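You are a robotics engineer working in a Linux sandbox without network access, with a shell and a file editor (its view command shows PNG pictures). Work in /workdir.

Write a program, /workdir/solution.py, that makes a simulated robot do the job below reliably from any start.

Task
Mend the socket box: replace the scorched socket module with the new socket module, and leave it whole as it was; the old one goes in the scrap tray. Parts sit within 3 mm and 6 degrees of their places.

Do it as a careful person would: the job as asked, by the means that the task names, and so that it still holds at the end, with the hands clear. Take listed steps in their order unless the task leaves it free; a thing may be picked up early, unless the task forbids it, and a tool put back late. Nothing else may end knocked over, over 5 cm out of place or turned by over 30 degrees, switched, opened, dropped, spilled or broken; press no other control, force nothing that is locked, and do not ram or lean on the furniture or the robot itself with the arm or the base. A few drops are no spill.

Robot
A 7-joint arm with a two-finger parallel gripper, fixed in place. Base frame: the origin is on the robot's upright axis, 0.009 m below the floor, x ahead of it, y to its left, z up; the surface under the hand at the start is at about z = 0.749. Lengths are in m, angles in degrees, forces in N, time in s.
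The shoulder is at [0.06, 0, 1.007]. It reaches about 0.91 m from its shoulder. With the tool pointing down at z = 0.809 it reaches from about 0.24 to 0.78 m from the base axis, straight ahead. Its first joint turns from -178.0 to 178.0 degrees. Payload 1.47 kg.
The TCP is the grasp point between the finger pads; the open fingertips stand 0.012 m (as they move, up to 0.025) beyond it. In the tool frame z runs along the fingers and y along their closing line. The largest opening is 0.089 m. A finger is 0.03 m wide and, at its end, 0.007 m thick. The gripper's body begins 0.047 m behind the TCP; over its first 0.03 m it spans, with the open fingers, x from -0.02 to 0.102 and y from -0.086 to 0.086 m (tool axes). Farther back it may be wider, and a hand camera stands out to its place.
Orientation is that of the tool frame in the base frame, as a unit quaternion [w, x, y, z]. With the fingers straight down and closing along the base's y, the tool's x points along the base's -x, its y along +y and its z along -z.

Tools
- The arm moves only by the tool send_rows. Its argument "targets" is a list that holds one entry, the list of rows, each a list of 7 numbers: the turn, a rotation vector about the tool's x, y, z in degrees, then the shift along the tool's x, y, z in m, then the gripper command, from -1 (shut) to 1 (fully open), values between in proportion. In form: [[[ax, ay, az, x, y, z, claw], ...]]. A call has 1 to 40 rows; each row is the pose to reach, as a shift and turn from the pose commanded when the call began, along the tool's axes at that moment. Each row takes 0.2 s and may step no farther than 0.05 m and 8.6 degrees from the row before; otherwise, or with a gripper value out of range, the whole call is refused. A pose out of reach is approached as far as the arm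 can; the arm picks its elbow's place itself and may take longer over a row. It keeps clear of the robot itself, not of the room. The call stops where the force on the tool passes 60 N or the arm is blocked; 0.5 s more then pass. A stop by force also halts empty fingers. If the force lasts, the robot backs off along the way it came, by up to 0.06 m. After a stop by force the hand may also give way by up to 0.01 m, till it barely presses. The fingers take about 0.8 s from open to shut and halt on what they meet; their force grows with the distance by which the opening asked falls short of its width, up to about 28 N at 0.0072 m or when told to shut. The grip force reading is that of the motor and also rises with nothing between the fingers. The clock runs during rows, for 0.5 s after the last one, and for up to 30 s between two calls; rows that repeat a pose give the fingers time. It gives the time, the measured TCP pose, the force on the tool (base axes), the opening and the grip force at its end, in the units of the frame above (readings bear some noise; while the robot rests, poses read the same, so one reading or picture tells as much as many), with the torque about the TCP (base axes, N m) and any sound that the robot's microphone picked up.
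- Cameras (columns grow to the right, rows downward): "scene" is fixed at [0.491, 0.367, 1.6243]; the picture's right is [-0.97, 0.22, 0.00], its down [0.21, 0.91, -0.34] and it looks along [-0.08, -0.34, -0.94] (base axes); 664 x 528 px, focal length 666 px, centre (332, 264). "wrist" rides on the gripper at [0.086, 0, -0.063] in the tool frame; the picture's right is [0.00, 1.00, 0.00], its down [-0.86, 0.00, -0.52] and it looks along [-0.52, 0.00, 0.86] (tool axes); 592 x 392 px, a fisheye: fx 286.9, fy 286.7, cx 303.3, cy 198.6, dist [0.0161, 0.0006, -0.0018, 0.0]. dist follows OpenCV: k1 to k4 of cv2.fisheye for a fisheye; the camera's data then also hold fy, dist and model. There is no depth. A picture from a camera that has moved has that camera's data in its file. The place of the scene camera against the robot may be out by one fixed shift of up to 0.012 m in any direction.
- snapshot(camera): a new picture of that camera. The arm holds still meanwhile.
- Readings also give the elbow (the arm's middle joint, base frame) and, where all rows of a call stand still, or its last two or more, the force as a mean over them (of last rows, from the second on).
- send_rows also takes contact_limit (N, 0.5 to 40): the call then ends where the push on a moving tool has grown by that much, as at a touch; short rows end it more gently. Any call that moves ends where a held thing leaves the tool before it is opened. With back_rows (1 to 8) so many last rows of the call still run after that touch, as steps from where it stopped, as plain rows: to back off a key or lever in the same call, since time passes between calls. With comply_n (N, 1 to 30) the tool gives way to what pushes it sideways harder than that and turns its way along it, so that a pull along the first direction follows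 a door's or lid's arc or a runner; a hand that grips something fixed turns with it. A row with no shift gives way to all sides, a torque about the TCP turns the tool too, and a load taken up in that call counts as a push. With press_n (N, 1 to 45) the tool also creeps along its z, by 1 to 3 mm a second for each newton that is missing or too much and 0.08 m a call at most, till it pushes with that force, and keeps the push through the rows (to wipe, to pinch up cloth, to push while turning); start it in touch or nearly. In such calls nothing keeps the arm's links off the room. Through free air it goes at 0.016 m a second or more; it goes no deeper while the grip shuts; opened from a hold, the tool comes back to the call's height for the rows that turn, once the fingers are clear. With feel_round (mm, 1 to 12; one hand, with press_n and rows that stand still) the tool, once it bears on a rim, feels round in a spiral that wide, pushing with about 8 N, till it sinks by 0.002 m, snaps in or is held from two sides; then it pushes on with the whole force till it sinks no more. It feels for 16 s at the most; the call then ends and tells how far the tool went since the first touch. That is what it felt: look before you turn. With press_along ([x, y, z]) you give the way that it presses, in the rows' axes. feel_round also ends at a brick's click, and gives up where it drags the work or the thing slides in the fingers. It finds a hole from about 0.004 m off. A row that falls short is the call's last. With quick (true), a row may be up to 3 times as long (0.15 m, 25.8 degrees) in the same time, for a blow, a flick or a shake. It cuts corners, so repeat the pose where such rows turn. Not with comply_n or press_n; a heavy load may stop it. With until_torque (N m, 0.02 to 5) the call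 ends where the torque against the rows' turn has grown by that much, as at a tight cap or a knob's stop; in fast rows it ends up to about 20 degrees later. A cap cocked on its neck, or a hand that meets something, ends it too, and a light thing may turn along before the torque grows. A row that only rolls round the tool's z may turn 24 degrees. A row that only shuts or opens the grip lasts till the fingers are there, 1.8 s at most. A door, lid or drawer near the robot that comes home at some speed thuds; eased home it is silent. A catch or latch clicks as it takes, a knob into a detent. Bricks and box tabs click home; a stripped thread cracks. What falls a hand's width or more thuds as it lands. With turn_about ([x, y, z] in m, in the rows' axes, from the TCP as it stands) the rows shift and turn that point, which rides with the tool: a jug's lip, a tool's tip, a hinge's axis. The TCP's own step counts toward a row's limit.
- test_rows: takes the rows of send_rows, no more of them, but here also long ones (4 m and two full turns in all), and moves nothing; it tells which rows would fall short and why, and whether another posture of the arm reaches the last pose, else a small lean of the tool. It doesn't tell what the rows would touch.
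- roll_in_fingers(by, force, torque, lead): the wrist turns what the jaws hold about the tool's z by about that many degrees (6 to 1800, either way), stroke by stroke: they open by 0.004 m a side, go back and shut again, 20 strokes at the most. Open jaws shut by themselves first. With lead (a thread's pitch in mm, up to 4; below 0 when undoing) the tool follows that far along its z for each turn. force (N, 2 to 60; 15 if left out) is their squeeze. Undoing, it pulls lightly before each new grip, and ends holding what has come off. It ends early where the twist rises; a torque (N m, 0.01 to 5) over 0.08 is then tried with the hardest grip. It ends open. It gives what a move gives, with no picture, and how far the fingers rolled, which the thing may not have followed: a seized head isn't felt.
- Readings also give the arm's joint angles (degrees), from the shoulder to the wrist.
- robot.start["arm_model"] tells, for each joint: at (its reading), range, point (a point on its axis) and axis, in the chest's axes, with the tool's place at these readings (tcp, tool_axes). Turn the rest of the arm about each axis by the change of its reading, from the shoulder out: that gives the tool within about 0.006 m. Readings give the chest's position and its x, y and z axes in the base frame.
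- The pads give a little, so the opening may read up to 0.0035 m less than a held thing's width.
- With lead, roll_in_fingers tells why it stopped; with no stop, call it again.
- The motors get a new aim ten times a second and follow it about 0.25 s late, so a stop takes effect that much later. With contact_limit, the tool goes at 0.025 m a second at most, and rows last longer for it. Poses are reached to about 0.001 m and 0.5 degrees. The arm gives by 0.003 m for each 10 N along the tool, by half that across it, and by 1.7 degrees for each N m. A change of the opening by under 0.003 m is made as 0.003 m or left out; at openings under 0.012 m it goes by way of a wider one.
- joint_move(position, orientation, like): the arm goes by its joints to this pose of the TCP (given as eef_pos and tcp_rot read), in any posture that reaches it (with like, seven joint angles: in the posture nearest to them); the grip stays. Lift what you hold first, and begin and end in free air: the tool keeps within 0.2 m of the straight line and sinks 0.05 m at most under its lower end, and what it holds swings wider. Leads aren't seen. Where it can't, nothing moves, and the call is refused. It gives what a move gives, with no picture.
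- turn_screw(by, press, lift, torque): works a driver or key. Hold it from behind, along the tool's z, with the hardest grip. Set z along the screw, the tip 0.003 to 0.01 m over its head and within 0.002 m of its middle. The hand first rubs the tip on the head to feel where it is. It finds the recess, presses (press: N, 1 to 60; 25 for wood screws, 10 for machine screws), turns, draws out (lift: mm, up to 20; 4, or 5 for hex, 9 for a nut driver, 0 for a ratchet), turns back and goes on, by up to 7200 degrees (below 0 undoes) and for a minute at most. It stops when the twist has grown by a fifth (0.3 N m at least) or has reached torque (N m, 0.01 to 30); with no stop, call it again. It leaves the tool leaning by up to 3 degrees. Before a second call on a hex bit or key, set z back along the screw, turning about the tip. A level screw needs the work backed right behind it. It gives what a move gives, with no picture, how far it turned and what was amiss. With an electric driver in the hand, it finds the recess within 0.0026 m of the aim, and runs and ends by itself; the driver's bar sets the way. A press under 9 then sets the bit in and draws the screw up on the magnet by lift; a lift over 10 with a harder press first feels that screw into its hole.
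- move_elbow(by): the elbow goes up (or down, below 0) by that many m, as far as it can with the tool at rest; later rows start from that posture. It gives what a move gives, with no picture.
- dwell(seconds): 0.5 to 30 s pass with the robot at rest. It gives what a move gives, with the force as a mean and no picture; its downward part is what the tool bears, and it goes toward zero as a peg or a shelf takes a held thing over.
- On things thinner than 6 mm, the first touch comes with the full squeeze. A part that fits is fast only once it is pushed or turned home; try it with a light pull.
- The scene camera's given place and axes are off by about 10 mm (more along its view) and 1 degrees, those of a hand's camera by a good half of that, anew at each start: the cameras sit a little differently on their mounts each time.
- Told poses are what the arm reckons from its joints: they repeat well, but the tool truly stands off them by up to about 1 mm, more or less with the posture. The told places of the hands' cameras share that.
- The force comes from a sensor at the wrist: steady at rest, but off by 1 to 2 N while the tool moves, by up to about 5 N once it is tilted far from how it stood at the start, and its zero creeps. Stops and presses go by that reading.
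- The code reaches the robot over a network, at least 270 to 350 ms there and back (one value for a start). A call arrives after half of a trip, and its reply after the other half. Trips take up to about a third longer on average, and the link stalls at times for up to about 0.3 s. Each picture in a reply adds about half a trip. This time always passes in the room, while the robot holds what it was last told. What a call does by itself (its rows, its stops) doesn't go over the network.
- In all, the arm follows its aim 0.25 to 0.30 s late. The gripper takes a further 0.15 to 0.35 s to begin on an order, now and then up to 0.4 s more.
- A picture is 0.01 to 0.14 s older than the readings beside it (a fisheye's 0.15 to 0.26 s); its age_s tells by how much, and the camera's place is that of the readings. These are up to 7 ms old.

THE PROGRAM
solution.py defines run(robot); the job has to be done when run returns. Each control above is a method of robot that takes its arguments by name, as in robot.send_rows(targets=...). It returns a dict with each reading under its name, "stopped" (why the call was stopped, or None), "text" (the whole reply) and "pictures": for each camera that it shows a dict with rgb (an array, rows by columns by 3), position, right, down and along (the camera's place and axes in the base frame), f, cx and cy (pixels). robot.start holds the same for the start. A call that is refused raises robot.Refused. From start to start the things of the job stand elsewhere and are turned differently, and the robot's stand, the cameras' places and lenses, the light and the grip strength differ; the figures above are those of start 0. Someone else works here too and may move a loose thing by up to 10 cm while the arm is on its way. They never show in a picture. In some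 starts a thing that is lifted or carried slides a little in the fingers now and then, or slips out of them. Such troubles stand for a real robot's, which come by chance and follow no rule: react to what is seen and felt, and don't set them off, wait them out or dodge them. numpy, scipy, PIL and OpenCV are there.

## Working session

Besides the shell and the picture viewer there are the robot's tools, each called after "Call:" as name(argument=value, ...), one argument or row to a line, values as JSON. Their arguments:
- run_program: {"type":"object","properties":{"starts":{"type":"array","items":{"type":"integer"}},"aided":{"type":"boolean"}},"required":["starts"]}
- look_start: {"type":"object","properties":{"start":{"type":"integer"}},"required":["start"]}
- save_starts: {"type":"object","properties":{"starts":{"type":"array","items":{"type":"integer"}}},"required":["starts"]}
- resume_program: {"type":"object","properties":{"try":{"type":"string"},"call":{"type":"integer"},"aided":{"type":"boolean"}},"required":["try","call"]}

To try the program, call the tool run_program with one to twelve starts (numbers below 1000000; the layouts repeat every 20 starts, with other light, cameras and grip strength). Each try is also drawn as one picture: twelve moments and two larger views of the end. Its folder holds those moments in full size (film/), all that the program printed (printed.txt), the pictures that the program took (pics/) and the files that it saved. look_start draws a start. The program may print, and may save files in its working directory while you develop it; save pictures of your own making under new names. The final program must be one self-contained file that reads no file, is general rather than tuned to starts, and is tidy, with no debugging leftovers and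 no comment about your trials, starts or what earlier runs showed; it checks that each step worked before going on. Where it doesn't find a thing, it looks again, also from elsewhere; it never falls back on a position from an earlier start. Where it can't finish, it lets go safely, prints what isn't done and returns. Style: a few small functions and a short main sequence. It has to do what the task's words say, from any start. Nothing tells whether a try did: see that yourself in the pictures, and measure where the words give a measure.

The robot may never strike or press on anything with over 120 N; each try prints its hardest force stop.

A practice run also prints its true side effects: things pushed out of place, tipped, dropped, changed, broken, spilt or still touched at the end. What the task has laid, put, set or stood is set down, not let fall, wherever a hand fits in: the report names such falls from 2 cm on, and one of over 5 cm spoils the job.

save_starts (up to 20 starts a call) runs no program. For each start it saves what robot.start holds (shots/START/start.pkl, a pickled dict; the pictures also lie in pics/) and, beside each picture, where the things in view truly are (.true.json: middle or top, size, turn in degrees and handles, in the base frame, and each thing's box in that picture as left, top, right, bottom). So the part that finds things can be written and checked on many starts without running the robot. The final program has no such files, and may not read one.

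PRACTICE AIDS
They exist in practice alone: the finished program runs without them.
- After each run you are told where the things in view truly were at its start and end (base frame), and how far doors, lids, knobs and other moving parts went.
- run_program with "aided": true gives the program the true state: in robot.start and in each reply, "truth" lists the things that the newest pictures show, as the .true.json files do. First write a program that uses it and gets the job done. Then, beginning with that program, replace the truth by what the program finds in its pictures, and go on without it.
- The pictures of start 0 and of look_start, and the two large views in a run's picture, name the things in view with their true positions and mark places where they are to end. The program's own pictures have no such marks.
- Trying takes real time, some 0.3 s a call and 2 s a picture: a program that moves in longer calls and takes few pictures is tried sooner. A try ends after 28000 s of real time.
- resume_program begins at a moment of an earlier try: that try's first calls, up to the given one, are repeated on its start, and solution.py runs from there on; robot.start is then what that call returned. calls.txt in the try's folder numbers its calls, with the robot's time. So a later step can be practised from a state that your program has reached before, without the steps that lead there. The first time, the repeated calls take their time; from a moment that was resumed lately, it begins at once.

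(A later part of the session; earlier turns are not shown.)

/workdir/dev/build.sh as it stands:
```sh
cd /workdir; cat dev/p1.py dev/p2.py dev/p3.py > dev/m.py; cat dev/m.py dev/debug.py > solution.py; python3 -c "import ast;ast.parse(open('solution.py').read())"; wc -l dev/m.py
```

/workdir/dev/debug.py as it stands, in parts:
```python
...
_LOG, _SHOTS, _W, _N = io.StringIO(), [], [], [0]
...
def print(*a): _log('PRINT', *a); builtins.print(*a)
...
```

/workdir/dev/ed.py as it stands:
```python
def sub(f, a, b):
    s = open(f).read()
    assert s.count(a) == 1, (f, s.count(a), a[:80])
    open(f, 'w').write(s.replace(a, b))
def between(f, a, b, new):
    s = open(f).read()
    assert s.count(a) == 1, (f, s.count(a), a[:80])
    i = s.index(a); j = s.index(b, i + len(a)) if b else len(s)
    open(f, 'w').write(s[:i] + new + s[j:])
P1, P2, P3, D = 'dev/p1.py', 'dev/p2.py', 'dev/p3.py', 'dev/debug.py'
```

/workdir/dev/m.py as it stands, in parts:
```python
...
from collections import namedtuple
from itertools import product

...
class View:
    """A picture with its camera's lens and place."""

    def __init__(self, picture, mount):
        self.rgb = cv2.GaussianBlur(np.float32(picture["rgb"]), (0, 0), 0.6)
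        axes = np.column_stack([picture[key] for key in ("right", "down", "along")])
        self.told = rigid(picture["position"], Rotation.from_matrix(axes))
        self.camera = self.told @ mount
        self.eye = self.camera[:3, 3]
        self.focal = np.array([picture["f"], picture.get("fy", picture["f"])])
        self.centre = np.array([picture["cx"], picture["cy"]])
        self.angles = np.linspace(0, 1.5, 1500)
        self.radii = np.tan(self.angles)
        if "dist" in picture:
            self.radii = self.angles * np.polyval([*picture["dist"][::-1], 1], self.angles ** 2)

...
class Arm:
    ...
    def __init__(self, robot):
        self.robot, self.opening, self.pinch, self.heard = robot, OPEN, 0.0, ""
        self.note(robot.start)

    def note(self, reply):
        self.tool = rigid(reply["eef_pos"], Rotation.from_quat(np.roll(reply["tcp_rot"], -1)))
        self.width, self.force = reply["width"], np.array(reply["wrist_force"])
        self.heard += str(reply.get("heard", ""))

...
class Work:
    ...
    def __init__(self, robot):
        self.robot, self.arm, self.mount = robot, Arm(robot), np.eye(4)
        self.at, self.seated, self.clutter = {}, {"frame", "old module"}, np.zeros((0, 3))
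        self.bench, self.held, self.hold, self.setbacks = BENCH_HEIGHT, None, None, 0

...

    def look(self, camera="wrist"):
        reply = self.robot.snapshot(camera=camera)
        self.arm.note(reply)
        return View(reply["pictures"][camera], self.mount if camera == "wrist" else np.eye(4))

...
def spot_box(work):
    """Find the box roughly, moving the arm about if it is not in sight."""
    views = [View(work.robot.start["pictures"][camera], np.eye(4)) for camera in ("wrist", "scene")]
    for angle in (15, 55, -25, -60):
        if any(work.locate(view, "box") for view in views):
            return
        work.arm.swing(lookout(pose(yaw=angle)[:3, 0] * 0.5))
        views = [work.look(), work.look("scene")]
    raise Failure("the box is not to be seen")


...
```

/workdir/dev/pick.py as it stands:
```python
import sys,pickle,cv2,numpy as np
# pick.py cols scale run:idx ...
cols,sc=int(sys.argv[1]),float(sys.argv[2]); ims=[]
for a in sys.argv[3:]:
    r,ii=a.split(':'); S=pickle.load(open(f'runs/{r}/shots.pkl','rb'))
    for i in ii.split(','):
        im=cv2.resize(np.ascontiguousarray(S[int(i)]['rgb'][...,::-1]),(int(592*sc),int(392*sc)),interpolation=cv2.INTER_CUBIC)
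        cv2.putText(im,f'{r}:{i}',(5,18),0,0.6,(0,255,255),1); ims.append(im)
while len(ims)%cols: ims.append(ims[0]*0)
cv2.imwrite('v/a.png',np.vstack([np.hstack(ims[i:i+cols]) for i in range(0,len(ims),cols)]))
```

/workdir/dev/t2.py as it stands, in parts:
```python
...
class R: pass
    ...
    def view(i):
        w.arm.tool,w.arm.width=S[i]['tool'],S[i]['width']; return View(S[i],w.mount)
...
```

Call:
run_program(
  starts=[0,2,11],
  aided=true,
)

```text
start 0: the program crashed; ended at 5 s after 2 calls; force stops 0; side effects: none; picture: runs/016_start0/film.png
truly, at the start (base frame, m): switch module middle [0.568, 0.113, 0.825], turned -84.0 degrees; new socket module middle [0.455, -0.028, 0.762], turned 104.0 degrees; lamp module middle [0.573, 0.061, 0.825], turned -84.0 degrees; cover frame middle [0.571, 0.087, 0.831], turned -84.0 degrees; scorched socket module middle [0.571, 0.087, 0.825], turned -84.0 degrees; mod scrap top [0.55, 0.299, 0.753], turned -84.0 degrees; socket block middle [0.571, 0.087, 0.786], turned -84.0 degrees; rubber damper middle [0.55, -0.163, 0.754], turned 96.0 degrees; scrap tray middle [0.55, 0.299, 0.762], turned -84.0 degrees
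truly, at the end (base frame, m): switch module middle [0.568, 0.113, 0.825], turned -84.0 degrees; new socket module middle [0.455, -0.028, 0.762], turned 104.0 degrees; lamp module middle [0.573, 0.061, 0.825], turned -84.0 degrees; cover frame middle [0.571, 0.087, 0.831], turned -84.0 degrees; scorched socket module middle [0.571, 0.087, 0.825], turned -84.0 degrees; mod scrap top [0.55, 0.299, 0.753], turned -84.0 degrees; socket block middle [0.571, 0.087, 0.786], turned -84.0 degrees; scrap tray middle [0.55, 0.299, 0.762], turned -84.0 degrees; rubber damper middle [0.55, -0.163, 0.754], turned 96.0 degrees; rubber damper middle [0.609, -0.157, 0.754], turned 96.0 degrees; rubber damper middle [0.555, -0.213, 0.754], turned 96.0 degrees; rubber damper middle [0.614, -0.207, 0.754], turned 96.0 degrees
Traceback (most recent call last):
  File "solution.py", line 1027, in run
    _run(_Rec(robot))
    ~~~~^^^^^^^^^^^^^
  File "solution.py", line 961, in run
    action(work, *arguments)
    ~~~~~~^^^^^^^^^^^^^^^^^^
  File "solution.py", line 624, in persist
    return step(work, *arguments)
  File "solution.py", line 662, in measure_box
    view = work.find("box")
  File "solution.py", line 558, in find
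    view = view or self.look()
                   ~~~~~~~~~^^
  File "solution.py", line 509, in look
    reply = self.robot.snapshot(camera=camera)
  File "solution.py", line 987, in f
    w.arm.note(rep); _SHOTS.append(dict(rep['pictures'][k['camera']], tool=w.arm.tool, width=w.arm.width, at=dict(w.at), mount=w.mount, seated=set(w.seated), held=w.held, hold=w.hold, clutter=w.clutter, call=_N[0], truth={t['name']: t for t in rep.get('truth') or []}))
    ~~~~~~~~~~^^^^^
  File "solution.py", line 407, in note
    self.tool = rigid(reply["eef_pos"], Rotation.from_quat(np.roll(reply["tcp_rot"], -1)))
                      ~~~~~^^^^^^^^^^^
KeyError: 'eef_pos'

start 2: the program crashed; ended at 5 s after 2 calls; force stops 0; side effects: none; picture: runs/016_start2/film.png
truly, at the start (base frame, m): switch module middle [0.521, -0.073, 0.813], turned -90.0 degrees; new socket module middle [0.637, -0.259, 0.75], turned 69.0 degrees; lamp module middle [0.521, -0.126, 0.813], turned -90.0 degrees; cover frame middle [0.521, -0.1, 0.819], turned -90.0 degrees; scorched socket module middle [0.521, -0.1, 0.813], turned -90.0 degrees; mod scrap top [0.521, 0.113, 0.741], turned -90.0 degrees; socket block middle [0.521, -0.1, 0.774], turned -90.0 degrees; rubber damper middle [0.476, -0.347, 0.742], turned 90.0 degrees; rubber damper middle [0.536, -0.347, 0.742], turned 90.0 degrees; rubber damper middle [0.476, -0.397, 0.742], turned 90.0 degrees; scrap tray middle [0.521, 0.113, 0.75], turned -90.0 degrees; rubber damper middle [0.536, -0.397, 0.742], turned 90.0 degrees; square fan middle [0.521, -0.5, 0.75], turned -87.0 degrees
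truly, at the end (base frame, m): switch module middle [0.521, -0.073, 0.813], turned -90.0 degrees; new socket module middle [0.637, -0.259, 0.75], turned 69.0 degrees; lamp module middle [0.521, -0.126, 0.813], turned -90.0 degrees; cover frame middle [0.521, -0.1, 0.819], turned -90.0 degrees; scorched socket module middle [0.521, -0.1, 0.813], turned -90.0 degrees; mod scrap top [0.521, 0.113, 0.741], turned -90.0 degrees; socket block middle [0.521, -0.1, 0.774], turned -90.0 degrees; scrap tray middle [0.521, 0.113, 0.75], turned -90.0 degrees; rubber damper middle [0.476, -0.347, 0.742], turned 90.0 degrees; rubber damper middle [0.536, -0.347, 0.742], turned 90.0 degrees; rubber damper middle [0.476, -0.397, 0.742], turned 90.0 degrees; rubber damper middle [0.536, -0.397, 0.742], turned 90.0 degrees
Traceback (most recent call last):
  File "solution.py", line 1027, in run
    _run(_Rec(robot))
    ~~~~^^^^^^^^^^^^^
  File "solution.py", line 961, in run
    action(work, *arguments)
    ~~~~~~^^^^^^^^^^^^^^^^^^
  File "solution.py", line 624, in persist
    return step(work, *arguments)
  File "solution.py", line 662, in measure_box
    view = work.find("box")
  File "solution.py", line 558, in find
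    view = view or self.look()
                   ~~~~~~~~~^^
  File "solution.py", line 509, in look
    reply = self.robot.snapshot(camera=camera)
  File "solution.py", line 987, in f
    w.arm.note(rep); _SHOTS.append(dict(rep['pictures'][k['camera']], tool=w.arm.tool, width=w.arm.width, at=dict(w.at), mount=w.mount, seated=set(w.seated), held=w.held, hold=w.hold, clutter=w.clutter, call=_N[0], truth={t['name']: t for t in rep.get('truth') or []}))
    ~~~~~~~~~~^^^^^
  File "solution.py", line 407, in note
    self.tool = rigid(reply["eef_pos"], Rotation.from_quat(np.roll(reply["tcp_rot"], -1)))
                      ~~~~~^^^^^^^^^^^
KeyError: 'eef_pos'

start 11: the program crashed; ended at 7 s after 2 calls; force stops 0; side effects: none; picture: runs/016_start11/film.png
truly, at the start (base frame, m): switch module middle [0.542, 0.423, 0.822], turned -54.0 degrees; new socket module middle [0.503, 0.282, 0.758], turned -90.0 degrees; lamp module middle [0.573, 0.38, 0.822], turned -54.0 degrees; cover frame middle [0.558, 0.402, 0.827], turned -54.0 degrees; scorched socket module middle [0.558, 0.402, 0.822], turned -54.0 degrees; mod scrap top [0.432, 0.574, 0.75], turned -54.0 degrees; socket block middle [0.558, 0.402, 0.783], turned -54.0 degrees; scrap tray middle [0.432, 0.574, 0.758], turned -54.0 degrees
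truly, at the end (base frame, m): switch module middle [0.542, 0.423, 0.822], turned -54.0 degrees; new socket module middle [0.503, 0.282, 0.758], turned -90.0 degrees; lamp module middle [0.573, 0.38, 0.822], turned -54.0 degrees; cover frame middle [0.558, 0.402, 0.827], turned -54.0 degrees; scorched socket module middle [0.558, 0.402, 0.822], turned -54.0 degrees; mod scrap top [0.432, 0.574, 0.75], turned -54.0 degrees; socket block middle [0.558, 0.402, 0.783], turned -54.0 degrees; scrap tray middle [0.432, 0.574, 0.758], turned -54.0 degrees; rubber damper middle [0.666, 0.176, 0.751], turned 126.0 degrees; rubber damper middle [0.715, 0.211, 0.751], turned 126.0 degrees; rubber damper middle [0.696, 0.135, 0.751], turned 126.0 degrees; rubber damper middle [0.744, 0.17, 0.751], turned 126.0 degrees
Traceback (most recent call last):
  File "solution.py", line 1027, in run
    _run(_Rec(robot))
    ~~~~^^^^^^^^^^^^^
  File "solution.py", line 961, in run
    action(work, *arguments)
    ~~~~~~^^^^^^^^^^^^^^^^^^
  File "solution.py", line 624, in persist
    return step(work, *arguments)
  File "solution.py", line 662, in measure_box
    view = work.find("box")
  File "solution.py", line 558, in find
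    view = view or self.look()
                   ~~~~~~~~~^^
  File "solution.py", line 509, in look
    reply = self.robot.snapshot(camera=camera)
  File "solution.py", line 987, in f
    w.arm.note(rep); _SHOTS.append(dict(rep['pictures'][k['camera']], tool=w.arm.tool, width=w.arm.width, at=dict(w.at), mount=w.mount, seated=set(w.seated), held=w.held, hold=w.hold, clutter=w.clutter, call=_N[0], truth={t['name']: t for t in rep.get('truth') or []}))
    ~~~~~~~~~~^^^^^
  File "solution.py", line 407, in note
    self.tool = rigid(reply["eef_pos"], Rotation.from_quat(np.roll(reply["tcp_rot"], -1)))
                      ~~~~~^^^^^^^^^^^
KeyError: 'eef_pos'
```

```bash
cd /workdir && python3 - <<'E'
import pickle
s=pickle.load(open('shots/3/start.pkl','rb'))
print(s['eef_pos'],s['tcp_rot'],{k:v for k,v in s['pictures']['wrist'].items() if k!='rgb'})
print([ (j['range']) for j in s['arm_model']['joints']] if 'joints' in s['arm_model'] else s['arm_model'])
E
PYTHONPATH=dev python3 - <<'E'
from ed import *
sub(P2,'''        reply = self.robot.snapshot(camera=camera)
        self.arm.note(reply)
        return View(reply["pictures"][camera], self.mount if camera == "wrist" else np.eye(4))
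''','''        view = View(self.robot.snapshot(camera="wrist")["pictures"]["wrist"], self.mount)
        self.arm.tool = view.told @ self.camera_to_tool
        return view
''')
sub(P2,'''    def look(self, camera="wrist"):
''','''    def look(self):
        """A new wrist view; its place also tells where the tool has come to rest."""
''')
sub(P2,'''        self.at, self.seated, self.clutter =''','''        self.camera_to_tool = inv(View(robot.start["pictures"]["wrist"]).told) @ self.arm.tool
        self.at, self.seated, self.clutter =''')
sub(P1,'def __init__(self, picture, mount):','def __init__(self, picture, mount=np.eye(4)):')
sub(P1,'from itertools','from contextlib import suppress\nfrom itertools')
sub(P3,'["pictures"][camera], np.eye(4)) for','["pictures"][camera]) for')
sub(P3,'work.look("scene")]','View(work.robot.snapshot(camera="scene")["pictures"]["scene"])]')
sub(D,"w.arm.note(rep); _SHOTS.append(dict(rep['pictures'][k['camera']], tool=w.arm.tool,","_SHOTS.append(dict(rep['pictures'][k['camera']], tool=View(rep['pictures'][k['camera']]).told @ w.camera_to_tool, bench=w.bench,")
E
sh dev/build.sh; python3 -m pyflakes dev/m.py 2>&1 | head
```

```text
[0.4288, 0.0859, 1.0831] [0.001, -0.002, 1.0, 0.001] {'position': array([0.3424, 0.0859, 1.1466]), 'right': array([-0.0048,  1.    , -0.001 ]), 'down': array([0.8552, 0.0045, 0.5182]), 'along': array([ 0.5182,  0.0016, -0.8552]), 'f': 286.9, 'cx': 303.3, 'cy': 198.6, 'fy': 286.7, 'dist': array([ 0.0161,  0.0006, -0.0018,  0.    ]), 'model': 'fisheye', 'age_s': 0.207}
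{'at': [86.54, -39.29, -51.46, 115.47, -29.72, 91.19, -138.67], 'range': [[-175.0, 175.0], [-116.0, 118.0], [-175.0, 175.0], [-3.0, 181.0], [-175.0, 175.0], [-95.0, 178.0], [-175.0, 175.0]], 'point': [[0.06, 0.0, 0.0], [0.06, 0.0, 0.0], [0.0488, -0.1852, 0.2268], [0.0913, -0.1624, 0.2475], [0.3717, 0.0352, 0.3228], [0.3717, 0.0352, 0.3228], [0.4287, 0.0858, 0.226]], 'axis': [[0.0, 0.0, 1.0], [-0.9982, 0.0603, 0.0], [-0.0382, -0.6321, 0.7739], [-0.5854, 0.6418, 0.4953], [0.7475, 0.6638, 0.0234], [-0.664, 0.7478, -0.0004], [0.0021, 0.0014, -1.0]], 'slides': [False, False, False, False, False, False, False], 'tcp': [0.429, 0.086, 0.0762], 'tool_axes': [[-1.0, -0.0047, -0.0021], [-0.0048, 1.0, 0.0014], [0.0021, 0.0014, -1.0]]}
973 dev/m.py
python3.13: No module named pyflakes
```

Call:
run_program(
  starts=[0],
  aided=true,
)

```text
start 0: the program ran to its end; ended at 303 s after 201 calls; force stops 0; side effects: none; picture: runs/017_start0/film.png
truly, at the start (base frame, m): switch module middle [0.568, 0.113, 0.825], turned -84.0 degrees; new socket module middle [0.455, -0.028, 0.762], turned 104.0 degrees; lamp module middle [0.573, 0.061, 0.825], turned -84.0 degrees; cover frame middle [0.571, 0.087, 0.831], turned -84.0 degrees; scorched socket module middle [0.571, 0.087, 0.825], turned -84.0 degrees; mod scrap top [0.55, 0.299, 0.753], turned -84.0 degrees; socket block middle [0.571, 0.087, 0.786], turned -84.0 degrees; rubber damper middle [0.55, -0.163, 0.754], turned 96.0 degrees; scrap tray middle [0.55, 0.299, 0.762], turned -84.0 degrees
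truly, at the end (base frame, m): switch module middle [0.568, 0.114, 0.825], turned -85.0 degrees; new socket module middle [0.57, 0.088, 0.825], turned -85.0 degrees; lamp module middle [0.573, 0.061, 0.825], turned -85.0 degrees; cover frame middle [0.571, 0.088, 0.831], turned -84.0 degrees; scorched socket module middle [0.55, 0.299, 0.768], turned -85.0 degrees; mod scrap top [0.551, 0.299, 0.753], turned -85.0 degrees; socket block middle [0.571, 0.088, 0.786], turned -85.0 degrees; scrap tray middle [0.551, 0.299, 0.762], turned -85.0 degrees; rubber damper middle [0.609, -0.157, 0.754], turned 96.0 degrees; rubber damper middle [0.55, -0.163, 0.754], turned 96.0 degrees; rubber damper middle [0.614, -0.207, 0.754], turned 96.0 degrees; rubber damper middle [0.555, -0.213, 0.754], turned 96.0 degrees
Setback: the new module is not where it was.
The socket box is mended.
```

```bash
cd /workdir && grep -v '^ ' runs/017_start0/log.txt | cut -c1-200; grep -n "SHORT\|move_elbow" -B1 runs/017_start0/log.txt | cut -c1-220; grep -o "elbow 1\.[0-9]*" runs/017_start0/log.txt | uniq | awk '{printf "%s ", $2}'
```

```text
LOCATE box True best 0.73 of 2 first [0.73, 0.68] [571.0, 85.7, 822.3] y-83.9 tilt0.1
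LOCATE box True best 0.70 of 2 first [0.7, 0.61] [570.0, 88.5, 822.3] y-84.0 tilt0.0
CALIB [570.0, 89.1, 820.2] y-84.0 tilt0.0 mount [0.05, 0.03, -0.18] [0.04, -0.1, -0.01]
LOCATE box True best 0.61 of 11 first [0.61, 0.58, 0.44, 0.58] [572.1, 87.8, 819.3] y-84.0 tilt0.0
CALIB [573.4, 85.6, 823.3] y-84.5 tilt0.0 mount [0.79, -0.6, -3.98] [0.4, 0.54, 0.51]
LOCATE box True best 0.50 of 13 first [0.44, 0.5, 0.41, 0.5] [568.8, 85.4, 821.0] y-84.4 tilt0.1
CALIB [570.6, 87.4, 823.0] y-84.6 tilt0.0 mount [-0.8, 1.91, -4.55] [0.4, 0.41, 0.58]
LOCATE box True best 0.72 of 3 first [0.41, 0.72, 0.62] [570.4, 87.4, 822.6] y-84.5 tilt0.1
CALIB [570.5, 87.4, 822.9] y-84.8 tilt0.0 mount [-0.31, 1.89, -4.62] [0.37, 0.26, 0.82]
LOCATE box True best 0.62 of 9 first [0.62, 0.5, 0.4, 0.5] [570.0, 87.4, 822.9] y-84.7 tilt0.1
CALIB [570.4, 87.4, 823.2] y-84.8 tilt0.0 mount [-0.22, 2.05, -4.93] [0.39, 0.23, 0.84]
CALIB [570.4, 87.4, 823.2] y-84.8 tilt0.0 mount [-0.21, 2.0, -4.88] [0.38, 0.23, 0.84]
LOCATE tray True best 0.78 of 3 first [0.4, 0.78, 0.67] [551.7, 299.8, 748.6] y-84.2 tilt0.1
LOCATE new module True best 0.82 of 8 first [0.82, 0.72, 0.45, 0.47] [453.9, -26.0, 761.8] y-76.5 tilt90.0
PICK frame cost 2.5 lean 0 turn 265 w 0.060 -> bench [-180.0, -165.0, -74.2] y0.0 tilt0.0
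LOCATE box True best 0.71 of 2 first [0.71, 0.61] [570.7, 87.6, 823.2] y-84.7 tilt0.0
SETTLE True [-0.16, -0.01, 0.08]
SETDOWN frame
PICK old module cost 0.3 lean 35 turn 266 w 0.048 -> tray [-213.0, 0.5, -57.2] y-0.0 tilt0.0
LOCATE box True best 0.71 of 2 first [0.71, 0.64] [570.5, 87.8, 822.8] y-84.8 tilt0.2
SETTLE True [0.18, 0.21, 0.63]
SETDOWN old module
LOCATE tray True best 0.66 of 2 first [0.66, 0.6] [549.1, 299.6, 748.6] y-84.8 tilt0.2
LOCATE old module True best 0.53 of 60 first [0.51, 0.21, 0.53, 0.41] [549.8, 298.8, 765.3] y-85.4 tilt0.3
PICK new module cost 40.1 lean 55 turn 291 w 0.048 -> bench [20.0, -165.0, -60.7] y0.0 tilt0.2
LOCATE new module True best 0.82 of 2 first [0.82, 0.77] [453.6, -25.9, 760.1] y-76.8 tilt90.0
SETTLE True [0.04, 0.21, -0.03]
SETDOWN new module
PICK new module cost 0.0 lean 35 turn 267 w 0.048 -> box [0.0, 0.0, -0.0] y0.0 tilt0.0
LOCATE new module True best 0.84 of 2 first [0.84, 0.74] [407.1, 54.7, 762.3] y-85.7 tilt0.1
PRINT Setback: the new module is not where it was.
PICK new module cost 1.2 lean 35 turn 266 w 0.048 -> box [0.0, 0.0, -0.0] y0.0 tilt0.0
LOCATE new module True best 0.86 of 4 first [0.5, 0.86, 0.83, 0.61] [406.7, 55.0, 762.0] y93.8 tilt0.1
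SETTLE True [0.66, -0.26, 0.4]
INSERT new module
LOCATE box True best 0.86 of 6 first [0.86, 0.5, 0.75, 0.75] [570.0, 88.1, 823.1] y-84.9 tilt0.2
SIGHT new module in box [-1.09, -0.6, 39.35] [-0.03, 0.49, 0.38] | change of hold [-0.08, -0.3, -0.44] [0.0, -0.15, 0.19]
LOCATE box True best 0.61 of 4 first [0.61, 0.6, 0.61, 0.5] [570.5, 88.2, 823.1] y-84.8 tilt0.1
SIGHT new module in box [0.18, -1.02, 22.39] [-0.2, -0.18, 0.21] | change of hold [-0.06, -0.29, -0.45] [0.0, -0.28, 0.09]
SETTLE True [-0.16, -0.3, 0.82]
PRESS new module
LOCATE box True best 0.47 of 8 first [0.47, 0.38, 0.47, 0.38] [569.8, 88.1, 822.6] y-84.8 tilt0.2
SETTLE True [0.27, -0.09, -0.68]
PRESSED new module True
PICK frame cost 0.5 lean 0 turn 238 w 0.060 -> box [0.0, 0.0, -0.0] y0.0 tilt0.0
LOCATE frame True best 0.60 of 6 first [0.6, 0.5, 0.59, 0.5] [389.5, 251.8, 748.6] y-84.8 tilt0.1
SETTLE True [-0.06, -0.08, -0.81]
INSERT frame
LOCATE box True best 0.64 of 4 first [0.58, 0.58, 0.64, 0.53] [570.1, 88.1, 822.7] y-84.8 tilt0.1
SIGHT frame in box [-0.57, -0.6, 39.53] [0.02, 0.28, -0.08] | change of hold [-0.06, -0.55, 0.01] [0.13, 0.4, -0.13]
LOCATE box True best 0.64 of 4 first [0.56, 0.56, 0.64, 0.54] [570.4, 87.7, 822.7] y-84.6 tilt0.0
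SIGHT frame in box [0.22, -0.45, 9.82] [-0.14, -0.41, -0.29] | change of hold [0.29, -0.56, -0.32] [0.14, 0.14, -0.13]
SETTLE True [-0.35, 0.19, -0.92]
LOCATE box True best 0.72 of 4 first [0.49, 0.5, 0.72, 0.62] [570.0, 87.6, 822.8] y-85.2 tilt0.1
SIGHT frame in box [0.34, 1.65, 8.82] [-0.19, -0.2, 0.03] | change of hold [0.52, -0.18, -0.56] [0.02, -0.08, -0.4]
SETTLE True [0.2, 0.01, 0.51]
PRESS frame
LOCATE box True best 0.75 of 2 first [0.75, 0.64] [569.9, 87.8, 823.2] y-85.0 tilt0.1
SETTLE True [-0.04, 0.18, 0.23]
PRESSED frame True
PRINT The socket box is mended.
CPU 32
1.29 1.27 1.28 1.27 1.28 1.29 1.28 1.30 1.29 1.27 1.26 1.27 1.28 1.30 1.29 1.28 1.29 1.30 1.26 1.25 1.26 1.27 1.26 1.25 1.23 1.25 1.27 1.25 1.22 1.20 1.21 1.22 1.30 1.29 1.30 1.29 1.30 1.29 1.30 1.29 1.27 1.26 1.25 1.26 1.28 1.27 1.28 1.30 1.29 1.28 1.29 1.30 1.28 1.27 1.28 1.27 1.28 1.29 
```

Call:
run_program(
  starts=[2,11,9],
  aided=true,
)

```text
start 2: the program ran to its end; ended at 362 s after 255 calls; force stops 0; side effects: none; picture: runs/018_start2/film.png
truly, at the start (base frame, m): switch module middle [0.521, -0.073, 0.813], turned -90.0 degrees; new socket module middle [0.637, -0.259, 0.75], turned 69.0 degrees; lamp module middle [0.521, -0.126, 0.813], turned -90.0 degrees; cover frame middle [0.521, -0.1, 0.819], turned -90.0 degrees; scorched socket module middle [0.521, -0.1, 0.813], turned -90.0 degrees; mod scrap top [0.521, 0.113, 0.741], turned -90.0 degrees; socket block middle [0.521, -0.1, 0.774], turned -90.0 degrees; rubber damper middle [0.476, -0.347, 0.742], turned 90.0 degrees; rubber damper middle [0.536, -0.347, 0.742], turned 90.0 degrees; rubber damper middle [0.476, -0.397, 0.742], turned 90.0 degrees; scrap tray middle [0.521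, 0.113, 0.75], turned -90.0 degrees; rubber damper middle [0.536, -0.397, 0.742], turned 90.0 degrees; square fan middle [0.521, -0.5, 0.75], turned -87.0 degrees
truly, at the end (base frame, m): switch module middle [0.519, -0.073, 0.813], turned -90.0 degrees; new socket module middle [0.52, -0.1, 0.813], turned -90.0 degrees; lamp module middle [0.52, -0.126, 0.813], turned -90.0 degrees; cover frame middle [0.52, -0.1, 0.819], turned -90.0 degrees; scorched socket module middle [0.521, 0.113, 0.756], turned -89.0 degrees; mod scrap top [0.521, 0.113, 0.741], turned -90.0 degrees; socket block middle [0.52, -0.1, 0.774], turned -90.0 degrees; scrap tray middle [0.521, 0.113, 0.75], turned -90.0 degrees; rubber damper middle [0.536, -0.347, 0.742], turned 90.0 degrees; rubber damper middle [0.476, -0.347, 0.742], turned 90.0 degrees; rubber damper middle [0.536, -0.397, 0.742], turned 90.0 degrees; rubber damper middle [0.476, -0.397, 0.742], turned 90.0 degrees
Setback: the tray is not where it was.
Setback: the frame is not where it was.
Setback: the frame is not where it was.
Setback: a pose is out of reach.
The socket box is mended.

start 11: the program ran to its end; ended at 393 s after 280 calls; force stops 0; side effects: none; picture: runs/018_start11/film.png
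truly, at the start (base frame, m): switch module middle [0.542, 0.423, 0.822], turned -54.0 degrees; new socket module middle [0.503, 0.282, 0.758], turned -90.0 degrees; lamp module middle [0.573, 0.38, 0.822], turned -54.0 degrees; cover frame middle [0.558, 0.402, 0.827], turned -54.0 degrees; scorched socket module middle [0.558, 0.402, 0.822], turned -54.0 degrees; mod scrap top [0.432, 0.574, 0.75], turned -54.0 degrees; socket block middle [0.558, 0.402, 0.783], turned -54.0 degrees; scrap tray middle [0.432, 0.574, 0.758], turned -54.0 degrees
truly, at the end (base frame, m): switch module middle [0.541, 0.422, 0.822], turned -54.0 degrees; new socket module middle [0.557, 0.4, 0.822], turned -54.0 degrees; lamp module middle [0.572, 0.379, 0.822], turned -54.0 degrees; cover frame middle [0.557, 0.4, 0.827], turned -54.0 degrees; scorched socket module middle [0.432, 0.573, 0.765], turned -54.0 degrees; mod scrap top [0.433, 0.575, 0.75], turned -54.0 degrees; socket block middle [0.557, 0.4, 0.783], turned -54.0 degrees; scrap tray middle [0.433, 0.575, 0.758], turned -54.0 degrees; rubber damper middle [0.715, 0.211, 0.751], turned 126.0 degrees; rubber damper middle [0.666, 0.176, 0.751], turned 126.0 degrees; rubber damper middle [0.744, 0.17, 0.751], turned 126.0 degrees; rubber damper middle [0.696, 0.135, 0.751], turned 126.0 degrees
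Setback: the new module is not where it was.
The socket box is mended.

start 9: the program ran to its end; ended at 374 s after 269 calls; force stops 0; side effects: none; picture: runs/018_start9/film.png
truly, at the start (base frame, m): switch module middle [0.587, -0.096, 0.819], turned -94.0 degrees; new socket module middle [0.747, -0.275, 0.755], turned 160.0 degrees; lamp module middle [0.583, -0.149, 0.819], turned -94.0 degrees; cover frame middle [0.585, -0.123, 0.824], turned -94.0 degrees; scorched socket module middle [0.585, -0.123, 0.819], turned -94.0 degrees; mod scrap top [0.601, 0.09, 0.747], turned -94.0 degrees; socket block middle [0.585, -0.123, 0.78], turned -94.0 degrees; scrap tray middle [0.601, 0.09, 0.755], turned -94.0 degrees; rubber damper middle [0.522, -0.366, 0.748], turned 86.0 degrees
truly, at the end (base frame, m): switch module middle [0.586, -0.096, 0.819], turned -95.0 degrees; new socket module middle [0.584, -0.122, 0.819], turned -94.0 degrees; lamp module middle [0.583, -0.149, 0.819], turned -94.0 degrees; cover frame middle [0.585, -0.122, 0.824], turned -94.0 degrees; scorched socket module middle [0.604, 0.094, 0.762], turned -94.0 degrees; mod scrap top [0.602, 0.09, 0.747], turned -94.0 degrees; socket block middle [0.585, -0.122, 0.78], turned -94.0 degrees; scrap tray middle [0.602, 0.09, 0.755], turned -94.0 degrees; rubber damper middle [0.582, -0.37, 0.748], turned 86.0 degrees; rubber damper middle [0.522, -0.366, 0.748], turned 86.0 degrees; rubber damper middle [0.579, -0.42, 0.748], turned 86.0 degrees; rubber damper middle [0.519, -0.416, 0.748], turned 86.0 degrees
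Setback: the tray is not where it was.
Setback: the tray is not where it was.
Setback: the new module is not where it was.
The socket box is mended.
```

```bash
cd /workdir && cat > dev/brief.sh <<'E'
for r in "$@"; do echo "== $r"; grep -v '^ \|^CALIB\|^$\|^SETTLE True\|^SETDOWN\|^PRESS \|^INSERT' runs/$r/log.txt | awk 'BEGIN{p=0} /LOCATE tray/{p=1} p' | grep -v 'LOCATE box True best 0.[5-9]' | sed 's/ first \[[^]]*\]//; s/change of hold/dh/; s/new module/new/; s/old module/old/; s/ True best//' | cut -c1-170; grep -c "SHORT" runs/$r/log.txt; done
E
sh dev/brief.sh 018_start2 018_start9 018_start11; grep -n "SHORT\|move_elbow" -B1 runs/018_start2/log.txt | cut -c1-250
```

```text
== 018_start2
LOCATE tray 0.68 of 3 [520.8, 123.4, 725.0] y89.2 tilt3.0
LOCATE new 0.90 of 8 [637.8, -255.2, 750.2] y69.1 tilt90.0
PICK frame cost 2.4 lean 0 turn 103 w 0.060 -> bench [-180.0, -165.0, -74.2] y-0.0 tilt0.0
PICK old cost 1.3 lean 35 turn 102 w 0.048 -> tray [-223.0, 1.5, -60.4] y-0.0 tilt0.1
LOCATE tray 0.64 of 6 [520.3, 113.0, 737.2] y90.4 tilt0.1
PRINT Setback: the tray is not where it was.
LOCATE tray 0.62 of 2 [519.7, 113.5, 737.4] y90.5 tilt0.0
LOCATE old 0.69 of 2 [521.1, 114.0, 755.2] y-88.9 tilt0.1
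PICK new cost 45.3 lean 30 turn 274 w 0.048 -> bench [18.3, -165.0, -61.4] y180.0 tilt90.2
LOCATE new 0.76 of 2 [637.6, -257.2, 749.4] y68.6 tilt90.1
PICK new cost 25.4 lean 55 turn 296 w 0.048 -> bench [20.0, -165.0, -60.7] y180.0 tilt0.2
LOCATE new 0.71 of 2 [354.5, -118.8, 749.2] y90.8 tilt90.3
PICK new cost 1.3 lean 35 turn 294 w 0.048 -> box [0.0, 0.0, 0.0] y-0.0 tilt0.0
LOCATE new 0.88 of 2 [355.0, -120.2, 750.3] y91.1 tilt0.1
SIGHT new in box [-1.12, -0.06, 39.56] [0.0, 0.72, 0.15] | dh [-0.34, -0.64, -0.55] [-0.02, 0.78, 0.16]
SIGHT new in box [-0.11, -0.07, 21.8] [-0.08, -1.04, 0.04] | dh [-0.11, -0.64, -0.47] [-0.02, -0.03, 0.13]
LOCATE box 0.49 of 10 [519.0, -99.1, 811.2] y-89.2 tilt0.2
PRESSED new True
PICK frame cost 0.5 lean 0 turn 255 w 0.060 -> box [0.0, 0.0, -0.0] y-0.0 tilt0.0
LOCATE frame 0.69 of 6 [330.3, 80.1, 737.3] y-89.0 tilt0.1
PRINT Setback: the frame is not where it was.
PICK frame cost 0.2 lean -0 turn 255 w 0.060 -> box [0.0, 0.0, -0.0] y-0.0 tilt0.0
LOCATE frame 0.64 of 12 [262.1, 81.2, 737.0] y-90.4 tilt0.0
PRINT Setback: the frame is not where it was.
PICK frame cost 0.3 lean -0 turn 248 w 0.060 -> box [0.0, 0.0, -0.0] y-0.0 tilt0.0
PRINT Setback: a pose is out of reach.
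PICK frame cost 0.2 lean -0 turn 248 w 0.060 -> box [0.0, 0.0, -0.0] y-0.0 tilt0.0
LOCATE frame 0.72 of 2 [262.0, 81.6, 736.9] y-90.4 tilt0.1
SIGHT frame in box [0.61, -0.48, 40.81] [-0.22, -0.22, -0.09] | dh [0.58, -0.36, 0.28] [0.03, -0.13, -0.01]
SIGHT frame in box [0.55, -1.13, 9.26] [0.2, -0.53, -0.02] | dh [0.91, -0.61, 0.01] [0.08, -0.44, 0.12]
PRESSED frame True
PRINT The socket box is mended.
CPU 33
5
== 018_start9
LOCATE tray 0.65 of 3 [603.4, 101.2, 729.6] y84.7 tilt3.2
LOCATE new False best 0.30 of 42 
LOCATE new False best 0.34 of 46 
LOCATE new 0.87 of 6 [745.7, -272.5, 754.5] y-19.8 tilt89.9
PICK frame cost 3.5 lean 0 turn 99 w 0.060 -> bench [-60.0, -165.0, -74.2] y-0.0 tilt0.1
PICK old cost 1.2 lean 35 turn 98 w 0.048 -> tray [-222.9, 1.7, -60.7] y0.0 tilt0.1
LOCATE tray 0.61 of 2 [600.0, 93.0, 741.6] y85.5 tilt0.2
PRINT Setback: the tray is not where it was.
LOCATE tray 0.66 of 2 [600.1, 93.9, 745.7] y85.9 tilt10.7
PRINT Setback: the tray is not where it was.
LOCATE tray 0.69 of 2 [600.4, 94.1, 747.9] y85.8 tilt11.7
LOCATE old 0.60 of 12 [603.2, 94.6, 760.1] y-93.4 tilt2.7
PICK new cost 45.6 lean 15 turn 182 w 0.048 -> bench [98.3, -165.0, -61.4] y-0.0 tilt90.1
LOCATE new 0.84 of 2 [745.2, -272.3, 753.4] y-19.8 tilt90.2
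PICK new cost 30.8 lean 55 turn 299 w 0.048 -> bench [100.0, -165.0, -60.7] y180.0 tilt0.1
LOCATE new 0.77 of 2 [412.6, -207.6, 754.2] y-94.3 tilt90.1
PICK new cost 1.1 lean 35 turn 116 w 0.048 -> box [-0.0, 0.0, 0.0] y0.0 tilt0.0
LOCATE new 0.77 of 2 [412.8, -210.9, 755.0] y85.5 tilt0.2
PRINT Setback: the new is not where it was.
PICK new cost 0.1 lean 35 turn 116 w 0.048 -> box [-0.0, 0.0, 0.0] y0.0 tilt0.0
LOCATE new 0.83 of 4 [412.9, -211.0, 755.2] y-94.4 tilt0.0
SIGHT new in box [0.26, -0.38, 39.64] [0.15, 0.09, -0.07] | dh [-0.48, -0.32, -0.83] [0.01, 0.19, -0.19]
SIGHT new in box [-0.46, 0.13, 21.5] [0.2, 0.01, 0.05] | dh [-0.49, -0.33, -0.91] [0.0, 0.1, -0.17]
PRESSED new True
PICK frame cost 0.5 lean -0 turn 93 w 0.060 -> box [0.0, 0.0, 0.0] y-0.0 tilt0.0
LOCATE frame 0.79 of 2 [424.3, -48.7, 742.2] y-94.3 tilt0.1
SIGHT frame in box [-0.27, 0.65, 38.74] [0.1, -0.07, 0.2] | dh [0.59, 0.37, 0.17] [0.07, 0.32, 0.27]
SIGHT frame in box [-1.44, -0.6, 10.59] [0.02, 0.32, -0.25] | dh [-0.74, 0.06, -0.65] [0.02, 0.75, -0.03]
SIGHT frame in box [0.33, 1.0, 8.51] [-0.01, -0.08, 0.75] | dh [-0.77, 0.83, -0.75] [-0.13, 0.91, 0.51]
PRESSED frame True
PRINT The socket box is mended.
CPU 38
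1
== 018_start11
LOCATE tray 0.66 of 3 [426.8, 571.3, 744.2] y-52.5 tilt0.1
LOCATE new 0.66 of 6 [501.8, 277.2, 755.7] y-89.7 tilt97.3
PICK frame cost 2.4 lean -0 turn 268 w 0.060 -> bench [-180.0, -165.0, -74.2] y-0.0 tilt0.0
PICK old cost 0.2 lean 35 turn 268 w 0.048 -> tray [-213.6, -1.7, -57.6] y-0.0 tilt0.1
LOCATE tray 0.66 of 2 [432.1, 574.5, 745.3] y-53.2 tilt0.1
LOCATE old 0.46 of 36 [433.3, 573.9, 762.1] y-53.7 tilt0.1
PICK new cost 51.1 lean 23 turn 148 w 0.031 -> bench [20.0, -166.7, -61.4] y-90.0 tilt90.0
LOCATE new 0.84 of 2 [502.8, 279.9, 757.3] y-88.5 tilt90.0
PRINT Setback: the new is not where it was.
PICK new cost 46.3 lean 30 turn 148 w 0.031 -> bench [20.0, -166.7, -61.4] y-90.0 tilt90.0
LOCATE new 0.74 of 2 [502.9, 279.5, 757.1] y-88.7 tilt90.0
PICK new cost 43.7 lean 0 turn 180 w 0.048 -> bench [18.2, -165.0, -61.5] y180.0 tilt89.9
LOCATE new 0.64 of 2 [436.5, 286.1, 756.7] y-142.4 tilt90.0
PICK new cost 26.3 lean 55 turn 272 w 0.048 -> bench [20.0, -165.0, -60.7] y180.0 tilt0.1
LOCATE new 0.85 of 2 [437.0, 286.6, 757.6] y126.6 tilt90.1
PICK new cost 1.2 lean 35 turn 270 w 0.048 -> box [-0.0, 0.0, 0.0] y0.0 tilt0.0
LOCATE new 0.89 of 2 [436.7, 286.1, 758.0] y127.5 tilt0.1
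SIGHT new in box [-0.63, 0.62, 40.43] [-0.12, 0.96, -0.04] | dh [0.18, 0.2, -0.03] [0.01, 0.46, 0.35]
SIGHT new in box [-0.02, 0.12, 22.25] [-0.1, -0.18, 0.05] | dh [0.19, 0.2, -0.07] [-0.01, 0.42, 0.36]
LOCATE box 0.47 of 8 [556.9, 400.8, 818.9] y-52.7 tilt0.1
PRESSED new True
PICK frame cost 0.5 lean 0 turn 247 w 0.060 -> box [-0.0, 0.0, 0.0] y-0.0 tilt0.0
LOCATE frame 0.65 of 2 [318.3, 445.9, 745.5] y-52.6 tilt0.0
SIGHT frame in box [-2.1, 1.35, 39.87] [0.22, 0.16, 0.59] | dh [-0.58, -0.43, -0.19] [0.02, 0.24, 0.17]
SIGHT frame in box [0.55, 0.34, 9.81] [0.23, 0.02, 0.06] | dh [-0.26, -0.42, -0.47] [0.02, 0.02, 0.24]
PRESSED frame True
PRINT The socket box is mended.
CPU 32
3
221-  #200 t294  [0.2623, 0.0815, 0.8401] F [0.4, 0.3, 0.3] M [-0.05, 0.04, -0.02] w 0.0723   elbow 1.02  [-95, 92, 114, 169, -67, 97, -16]
222:  #201 SHORT would fall short: row 1, 2 (row 1: the arm would meet the robot's body; short by 0.02 m and 0.0 degrees; another posture of the arm reaches the last pose)
223:  #202 t296  [0.2621, 0.0814, 0.8399] F [0.2, 0.3, 0.2] M [-0.05, 0.02, -0.01] w 0.0723  [('out of reach, approached as far as the arm can', 'row 1')] elbow 1.02 move_elbow [-95, 92, 114, 169, -67, 97, -16]
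224:  #203 SHORT would fall short: row 1, 2 (row 1: the arm would meet the robot's body; short by 0.02 m and 0.0 degrees; another posture of the arm reaches the last pose)
225:  #204 t298  [0.262, 0.0814, 0.8399] F [0.3, 0.3, 0.2] M [-0.04, 0.02, -0.01] w 0.0723  [('out of reach, approached as far as the arm can', 'row 1')] elbow 1.02 move_elbow [-95, 92, 114, 169, -67, 97, -16]
226:  #205 SHORT would fall short: row 1, 2 (row 1: the arm would meet the robot's body; short by 0.02 m and 0.0 degrees; another posture of the arm reaches the last pose)
227:  #206 t299  [0.262, 0.0814, 0.8399] F [0.3, 0.3, 0.3] M [-0.03, 0.02, -0.01] w 0.0723  [('out of reach, approached as far as the arm can', 'row 1')] elbow 1.02 move_elbow [-95, 92, 114, 169, -67, 97, -16]
228:  #207 SHORT would fall short: row 1, 2 (row 1: the arm would meet the robot's body; short by 0.02 m and 0.0 degrees; another posture of the arm reaches the last pose)
229:  #208 t301  [0.262, 0.0814, 0.8399] F [0.2, 0.3, 0.3] M [-0.04, 0.02, -0.01] w 0.0723  [('out of reach, approached as far as the arm can', 'row 1')] elbow 1.02 move_elbow [-95, 92, 114, 169, -67, 97, -16]
230:  #209 SHORT would fall short: row 1, 2 (row 1: the arm would meet the robot's body; short by 0.02 m and 0.0 degrees; another posture of the arm reaches the last pose)
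231:  #210 t302  [0.262, 0.0814, 0.8399] F [0.3, 0.3, 0.3] M [-0.05, 0.04, 0.0] w 0.0723  [('out of reach, approached as far as the arm can', 'row 1')] elbow 1.02 move_elbow [-95, 92, 114, 169, -67, 97, -16]
```

```bash
cd /workdir && grep -n "SHORT\|move_elbow" -B1 runs/018_start9/log.txt runs/018_start11/log.txt -h | sed 's/F \[.*\] w/w/' | cut -c1-230; grep -o "elbow 1\.[0-9]*\|^PICK\|^PRESS " runs/018_start2/log.txt | uniq | awk '{printf "%s ", $NF}'; echo; for r in 017_start0 018_start9; do awk '/INSERT frame/{p=1} /PRESS frame/{p=0} p' runs/$r/log.txt | sed 's/elbow.*//; s/first.*\] \[/[/' | cut -c1-170; done
```

```text
153-  #149 t220  [0.4107, -0.2284, 0.8173] w 0.048   elbow 1.29  [26, 10, -58, 139, 13, 37, -129]
154:  #150 SHORT would fall short: row 25 (row 25: joint 7 at its end (1 is at the shoulder); short by 0.0 m and 71.0 degrees; another posture of the arm reaches the last pose)
155:  #151 t222  [0.4106, -0.2285, 0.8171] w 0.048  [('out of reach, approached as far as the arm can', 'row 1')] elbow 1.29 move_elbow [26, 10, -58, 139, 14, 37, -129]
--
15-CALIB [557.4, 402.2, 818.8] y-54.0 tilt0.0 mount [4.55, 0.13, 7.1] [0.07, 0.11, -0.09]
16:  #9 SHORT would fall short: row 25 (row 25: joint 7 at its end (1 is at the shoulder); short by 0.002 m and 65.0 degrees; another posture of the arm reaches the last pose)
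17:  #10 t23  [0.5564, 0.4087, 0.8901] w 0.0887  [('out of reach, approached as far as the arm can', 'row 1')] elbow 1.20 move_elbow [28, 39, 17, 76, -11, 66, 100]
--
157-  #148 t216  [0.4374, 0.2871, 0.8347] w 0.0587   elbow 1.28  [27, 12, 10, 126, -3, 42, 92]
158:  #149 SHORT would fall short: row 25 (row 25: joint 7 at its end (1 is at the shoulder); short by 0.0 m and 44.0 degrees; another posture of the arm reaches the last pose)
159:  #150 t217  [0.4373, 0.2871, 0.8346] w 0.0587  [('out of reach, approached as far as the arm can', 'row 1')] elbow 1.28 move_elbow [27, 12, 10, 126, -3, 42, 92]
--
208-  #196 t278  [0.4397, 0.2844, 0.9293] w 0.0481   elbow 1.30  [-2, 4, 39, 120, -3, 57, -89]
209:  #197 SHORT would fall short: row 25 (row 25: joint 7 at its end (1 is at the shoulder); short by 0.001 m and 49.0 degrees; another posture of the arm reaches the last pose)
210:  #198 t280  [0.4398, 0.2842, 0.9293] w 0.0481  [('out of reach, approached as far as the arm can', 'row 1')] elbow 1.30 move_elbow [-2, 4, 39, 120, -3, 58, -89]
1.27 1.30 1.29 1.30 1.26 PICK 1.30 1.29 1.28 1.29 1.27 1.30 PICK 1.27 1.28 1.27 1.26 1.27 1.28 1.29 1.24 1.23 1.25 1.24 1.22 1.20 1.22 PICK 1.25 1.26 1.13 1.06 1.02 1.00 1.01 1.02 1.03 1.02 1.00 1.02 PICK 1.19 PICK 1.19 1.01 1.00 1.01 1.04 1.14 1.28 1.29 1.28 1.27 1.28 PRESS 1.27 1.22 1.21 1.22 1.23 PICK 1.18 PICK 1.17 1.18 1.17 PICK 1.02 1.03 PICK 1.27 1.30 1.29 1.27 1.22 1.28 1.27 1.28 PRESS 1.28 1.27 1.28 1.27 1.28 1.30 
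INSERT frame
  #171 t263  [0.3896, 0.2511, 0.8853] F [0.2, -0.5, -0.1] M [0.07, 0.02, -0.03] w 0.0605   
  #173 t266  [0.57, 0.0885, 0.8843] F [0.0, -0.5, -0.3] M [0.06, 0.0, -0.02] w 0.0601   
  #174 shot 17
LOCATE box True best 0.64 of 4 [570.1, 88.1, 822.7] y-84.8 tilt0.1
SIGHT frame in box [-0.57, -0.6, 39.53] [0.02, 0.28, -0.08] | change of hold [-0.06, -0.55, 0.01] [0.13, 0.4, -0.13]
  #175 t270 {'contact_limit': 4.0} [0.5704, 0.0879, 0.855] F [0.1, -0.4, 0.1] M [0.07, 0.01, -0.02] w 0.0601   
    feel False [-0.2, -0.35, 0.21]
  #176 shot 18
LOCATE box True best 0.64 of 4 [570.4, 87.7, 822.7] y-84.6 tilt0.0
SIGHT frame in box [0.22, -0.45, 9.82] [-0.14, -0.41, -0.29] | change of hold [0.29, -0.56, -0.32] [0.14, 0.14, -0.13]
  #177 t272 {'contact_limit': 4.0} [0.5705, 0.0882, 0.8525] F [0.1, -0.4, 0.1] M [0.06, 0.0, -0.02] w 0.0601   
    feel False [-0.39, 0.12, -0.62]
  #178 t273 {'contact_limit': 4.0} [0.5714, 0.0879, 0.8537] F [0.1, -0.4, 0.0] M [0.06, 0.01, -0.01] w 0.0601   
    feel False [0.58, -0.18, 0.58]
  #179 t274 {'contact_limit': 4.0} [0.5705, 0.0883, 0.8537] F [0.1, -0.5, 0.2] M [0.07, 0.02, 0.0] w 0.0601   
    feel False [-0.38, 0.02, 0.58]
  #180 t275 {'contact_limit': 4.0} [0.5705, 0.0883, 0.8522] F [0.2, -0.4, 0.0] M [0.05, 0.03, 0.0] w 0.0601   
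    feel False [-0.35, 0.19, -0.92]
SETTLE True [-0.35, 0.19, -0.92]
  #181 t277 {'contact_limit': 4.0} [0.5717, 0.0882, 0.85] F [0.0, -0.3, 0.8] M [0.04, -0.01, -0.01] w 0.0601 stopped in row 4: touch  
    feel True [0.85, 0.08, 6.88]
  #183 t278  [0.5715, 0.0882, 0.8541] F [0.1, -0.5, 0.0] M [0.06, 0.01, 0.0] w 0.0601   
  #184 shot 19
LOCATE box True best 0.72 of 4 [570.0, 87.6, 822.8] y-85.2 tilt0.1
SIGHT frame in box [0.34, 1.65, 8.82] [-0.19, -0.2, 0.03] | change of hold [0.52, -0.18, -0.56] [0.02, -0.08, -0.4]
  #185 t280 {'contact_limit': 4.0} [0.5693, 0.0887, 0.8528] F [-0.1, -0.4, 0.1] M [0.06, -0.01, -0.01] w 0.0601   
    feel False [-0.67, 0.54, -0.69]
  #186 t281 {'contact_limit': 4.0} [0.5702, 0.0882, 0.854] F [0.0, -0.1, 0.1] M [0.01, 0.0, -0.01] w 0.0601   
    feel False [0.2, 0.01, 0.51]
SETTLE True [0.2, 0.01, 0.51]
  #187 t283 {'contact_limit': 4.0} [0.5705, 0.0877, 0.846] F [0.0, -0.3, 0.9] M [0.04, 0.02, -0.02] w 0.0601 stopped in row 4: touch  
    feel True [0.49, -0.44, 2.51]
  #188 t285  [0.5697, 0.0881, 0.8462] F [0.2, -0.4, 0.3] M [0.06, 0.03, -0.02] w 0.074   
  #190 t287  [0.5695, 0.0876, 0.8859] F [0.2, -0.4, 0.2] M [0.06, 0.03, -0.02] w 0.074   
INSERT frame
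  #237 t334  [0.4242, -0.0489, 0.8792] F [-0.2, -0.8, -0.5] M [0.15, -0.03, 0.0] w 0.0601   
  #239 t336  [0.585, -0.1199, 0.8779] F [-0.2, -0.4, -0.4] M [0.05, -0.02, 0.0] w 0.0601   
  #240 shot 22
LOCATE box True best 0.78 of 4 [584.5, -121.1, 816.8] y-94.2 tilt0.1
SIGHT frame in box [-0.27, 0.65, 38.74] [0.1, -0.07, 0.2] | change of hold [0.59, 0.37, 0.17] [0.07, 0.32, 0.27]
  #241 t340 {'contact_limit': 4.0} [0.584, -0.12, 0.8504] F [-0.3, -0.5, -0.5] M [0.1, -0.05, 0.0] w 0.0601   
    feel False [-0.61, -0.1, 0.12]
  #242 shot 23
LOCATE box True best 0.67 of 4 [584.3, -121.3, 815.5] y-94.0 tilt0.1
SIGHT frame in box [-1.44, -0.6, 10.59] [0.02, 0.32, -0.25] | change of hold [-0.74, 0.06, -0.65] [0.02, 0.75, -0.03]
  #243 t342 {'contact_limit': 4.0} [0.5849, -0.1211, 0.8477] F [-0.3, -0.4, -0.2] M [0.07, -0.05, 0.01] w 0.0601   
    feel False [0.27, 0.25, -0.12]
  #244 t343 {'contact_limit': 4.0} [0.5848, -0.1211, 0.8475] F [-0.4, -0.4, -0.1] M [0.07, -0.07, 0.0] w 0.0601   
    feel False [0.17, 0.25, -0.32]
  #245 t344 {'contact_limit': 4.0} [0.5841, -0.1221, 0.8486] F [-0.4, -0.6, -0.2] M [0.1, -0.05, 0.0] w 0.0601   
    feel False [-0.53, -0.75, 0.78]
  #246 t345 {'contact_limit': 4.0} [0.5846, -0.1215, 0.8474] F [-0.2, -0.6, -0.4] M [0.1, -0.03, 0.0] w 0.0601   
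    feel False [0.11, -0.03, -0.42]
SETTLE True [0.11, -0.03, -0.42]
  #247 t347 {'contact_limit': 4.0} [0.5847, -0.1215, 0.8447] F [-0.4, -0.6, 0.2] M [0.16, -0.01, 0.01] w 0.0601 stopped in row 4: touch  
    feel True [0.15, 0.02, 6.88]
  #249 t348  [0.5846, -0.1213, 0.8485] F [-0.2, -0.6, -0.2] M [0.1, -0.03, 0.0] w 0.0601   
  #250 shot 24
LOCATE box True best 0.75 of 4 [584.2, -120.8, 815.4] y-94.0 tilt0.1
SIGHT frame in box [0.33, 1.0, 8.51] [-0.01, -0.08, 0.75] | change of hold [-0.77, 0.83, -0.75] [-0.13, 0.91, 0.51]
  #251 t350 {'contact_limit': 4.0} [0.5837, -0.1206, 0.8483] F [-0.1, -0.7, -0.4] M [0.11, 0.0, 0.0] w 0.0601   
    feel False [0.03, 0.17, 0.47]
SETTLE True [0.03, 0.17, 0.47]
  #252 t352 {'contact_limit': 4.0} [0.5844, -0.1209, 0.8395] F [0.7, -1.1, 0.1] M [0.18, -0.12, 0.01] w 0.0601 stopped in row 4: touch [('heard', 'snap')] 
    feel True [0.8, -0.02, 1.67]
  #253 t354  [0.5844, -0.1209, 0.8395] F [-0.4, -0.6, -0.1] M [0.1, -0.06, 0.01] w 0.0739   
  #255 t355  [0.5838, -0.1201, 0.8802] F [-0.4, -0.3, 0.0] M [0.06, -0.06, -0.01] w 0.0739   
```

```bash
cd /workdir && for r in 017_start0 018_start9 018_start11 018_start2; do grep -B1 "LOCATE old\|LOCATE tray" runs/$r/log.txt | grep shot | awk '{printf "%s ", $3}'; echo; done
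```

```text
5 8 9 
5 10 11 12 13 
5 8 9 
5 8 9 10 
```

```bash
cd /workdir && python3 dev/pick.py 3 0.9 017_start0:8,9 018_start9:10,13 018_start11:8,9
```

```text
(no output)
```

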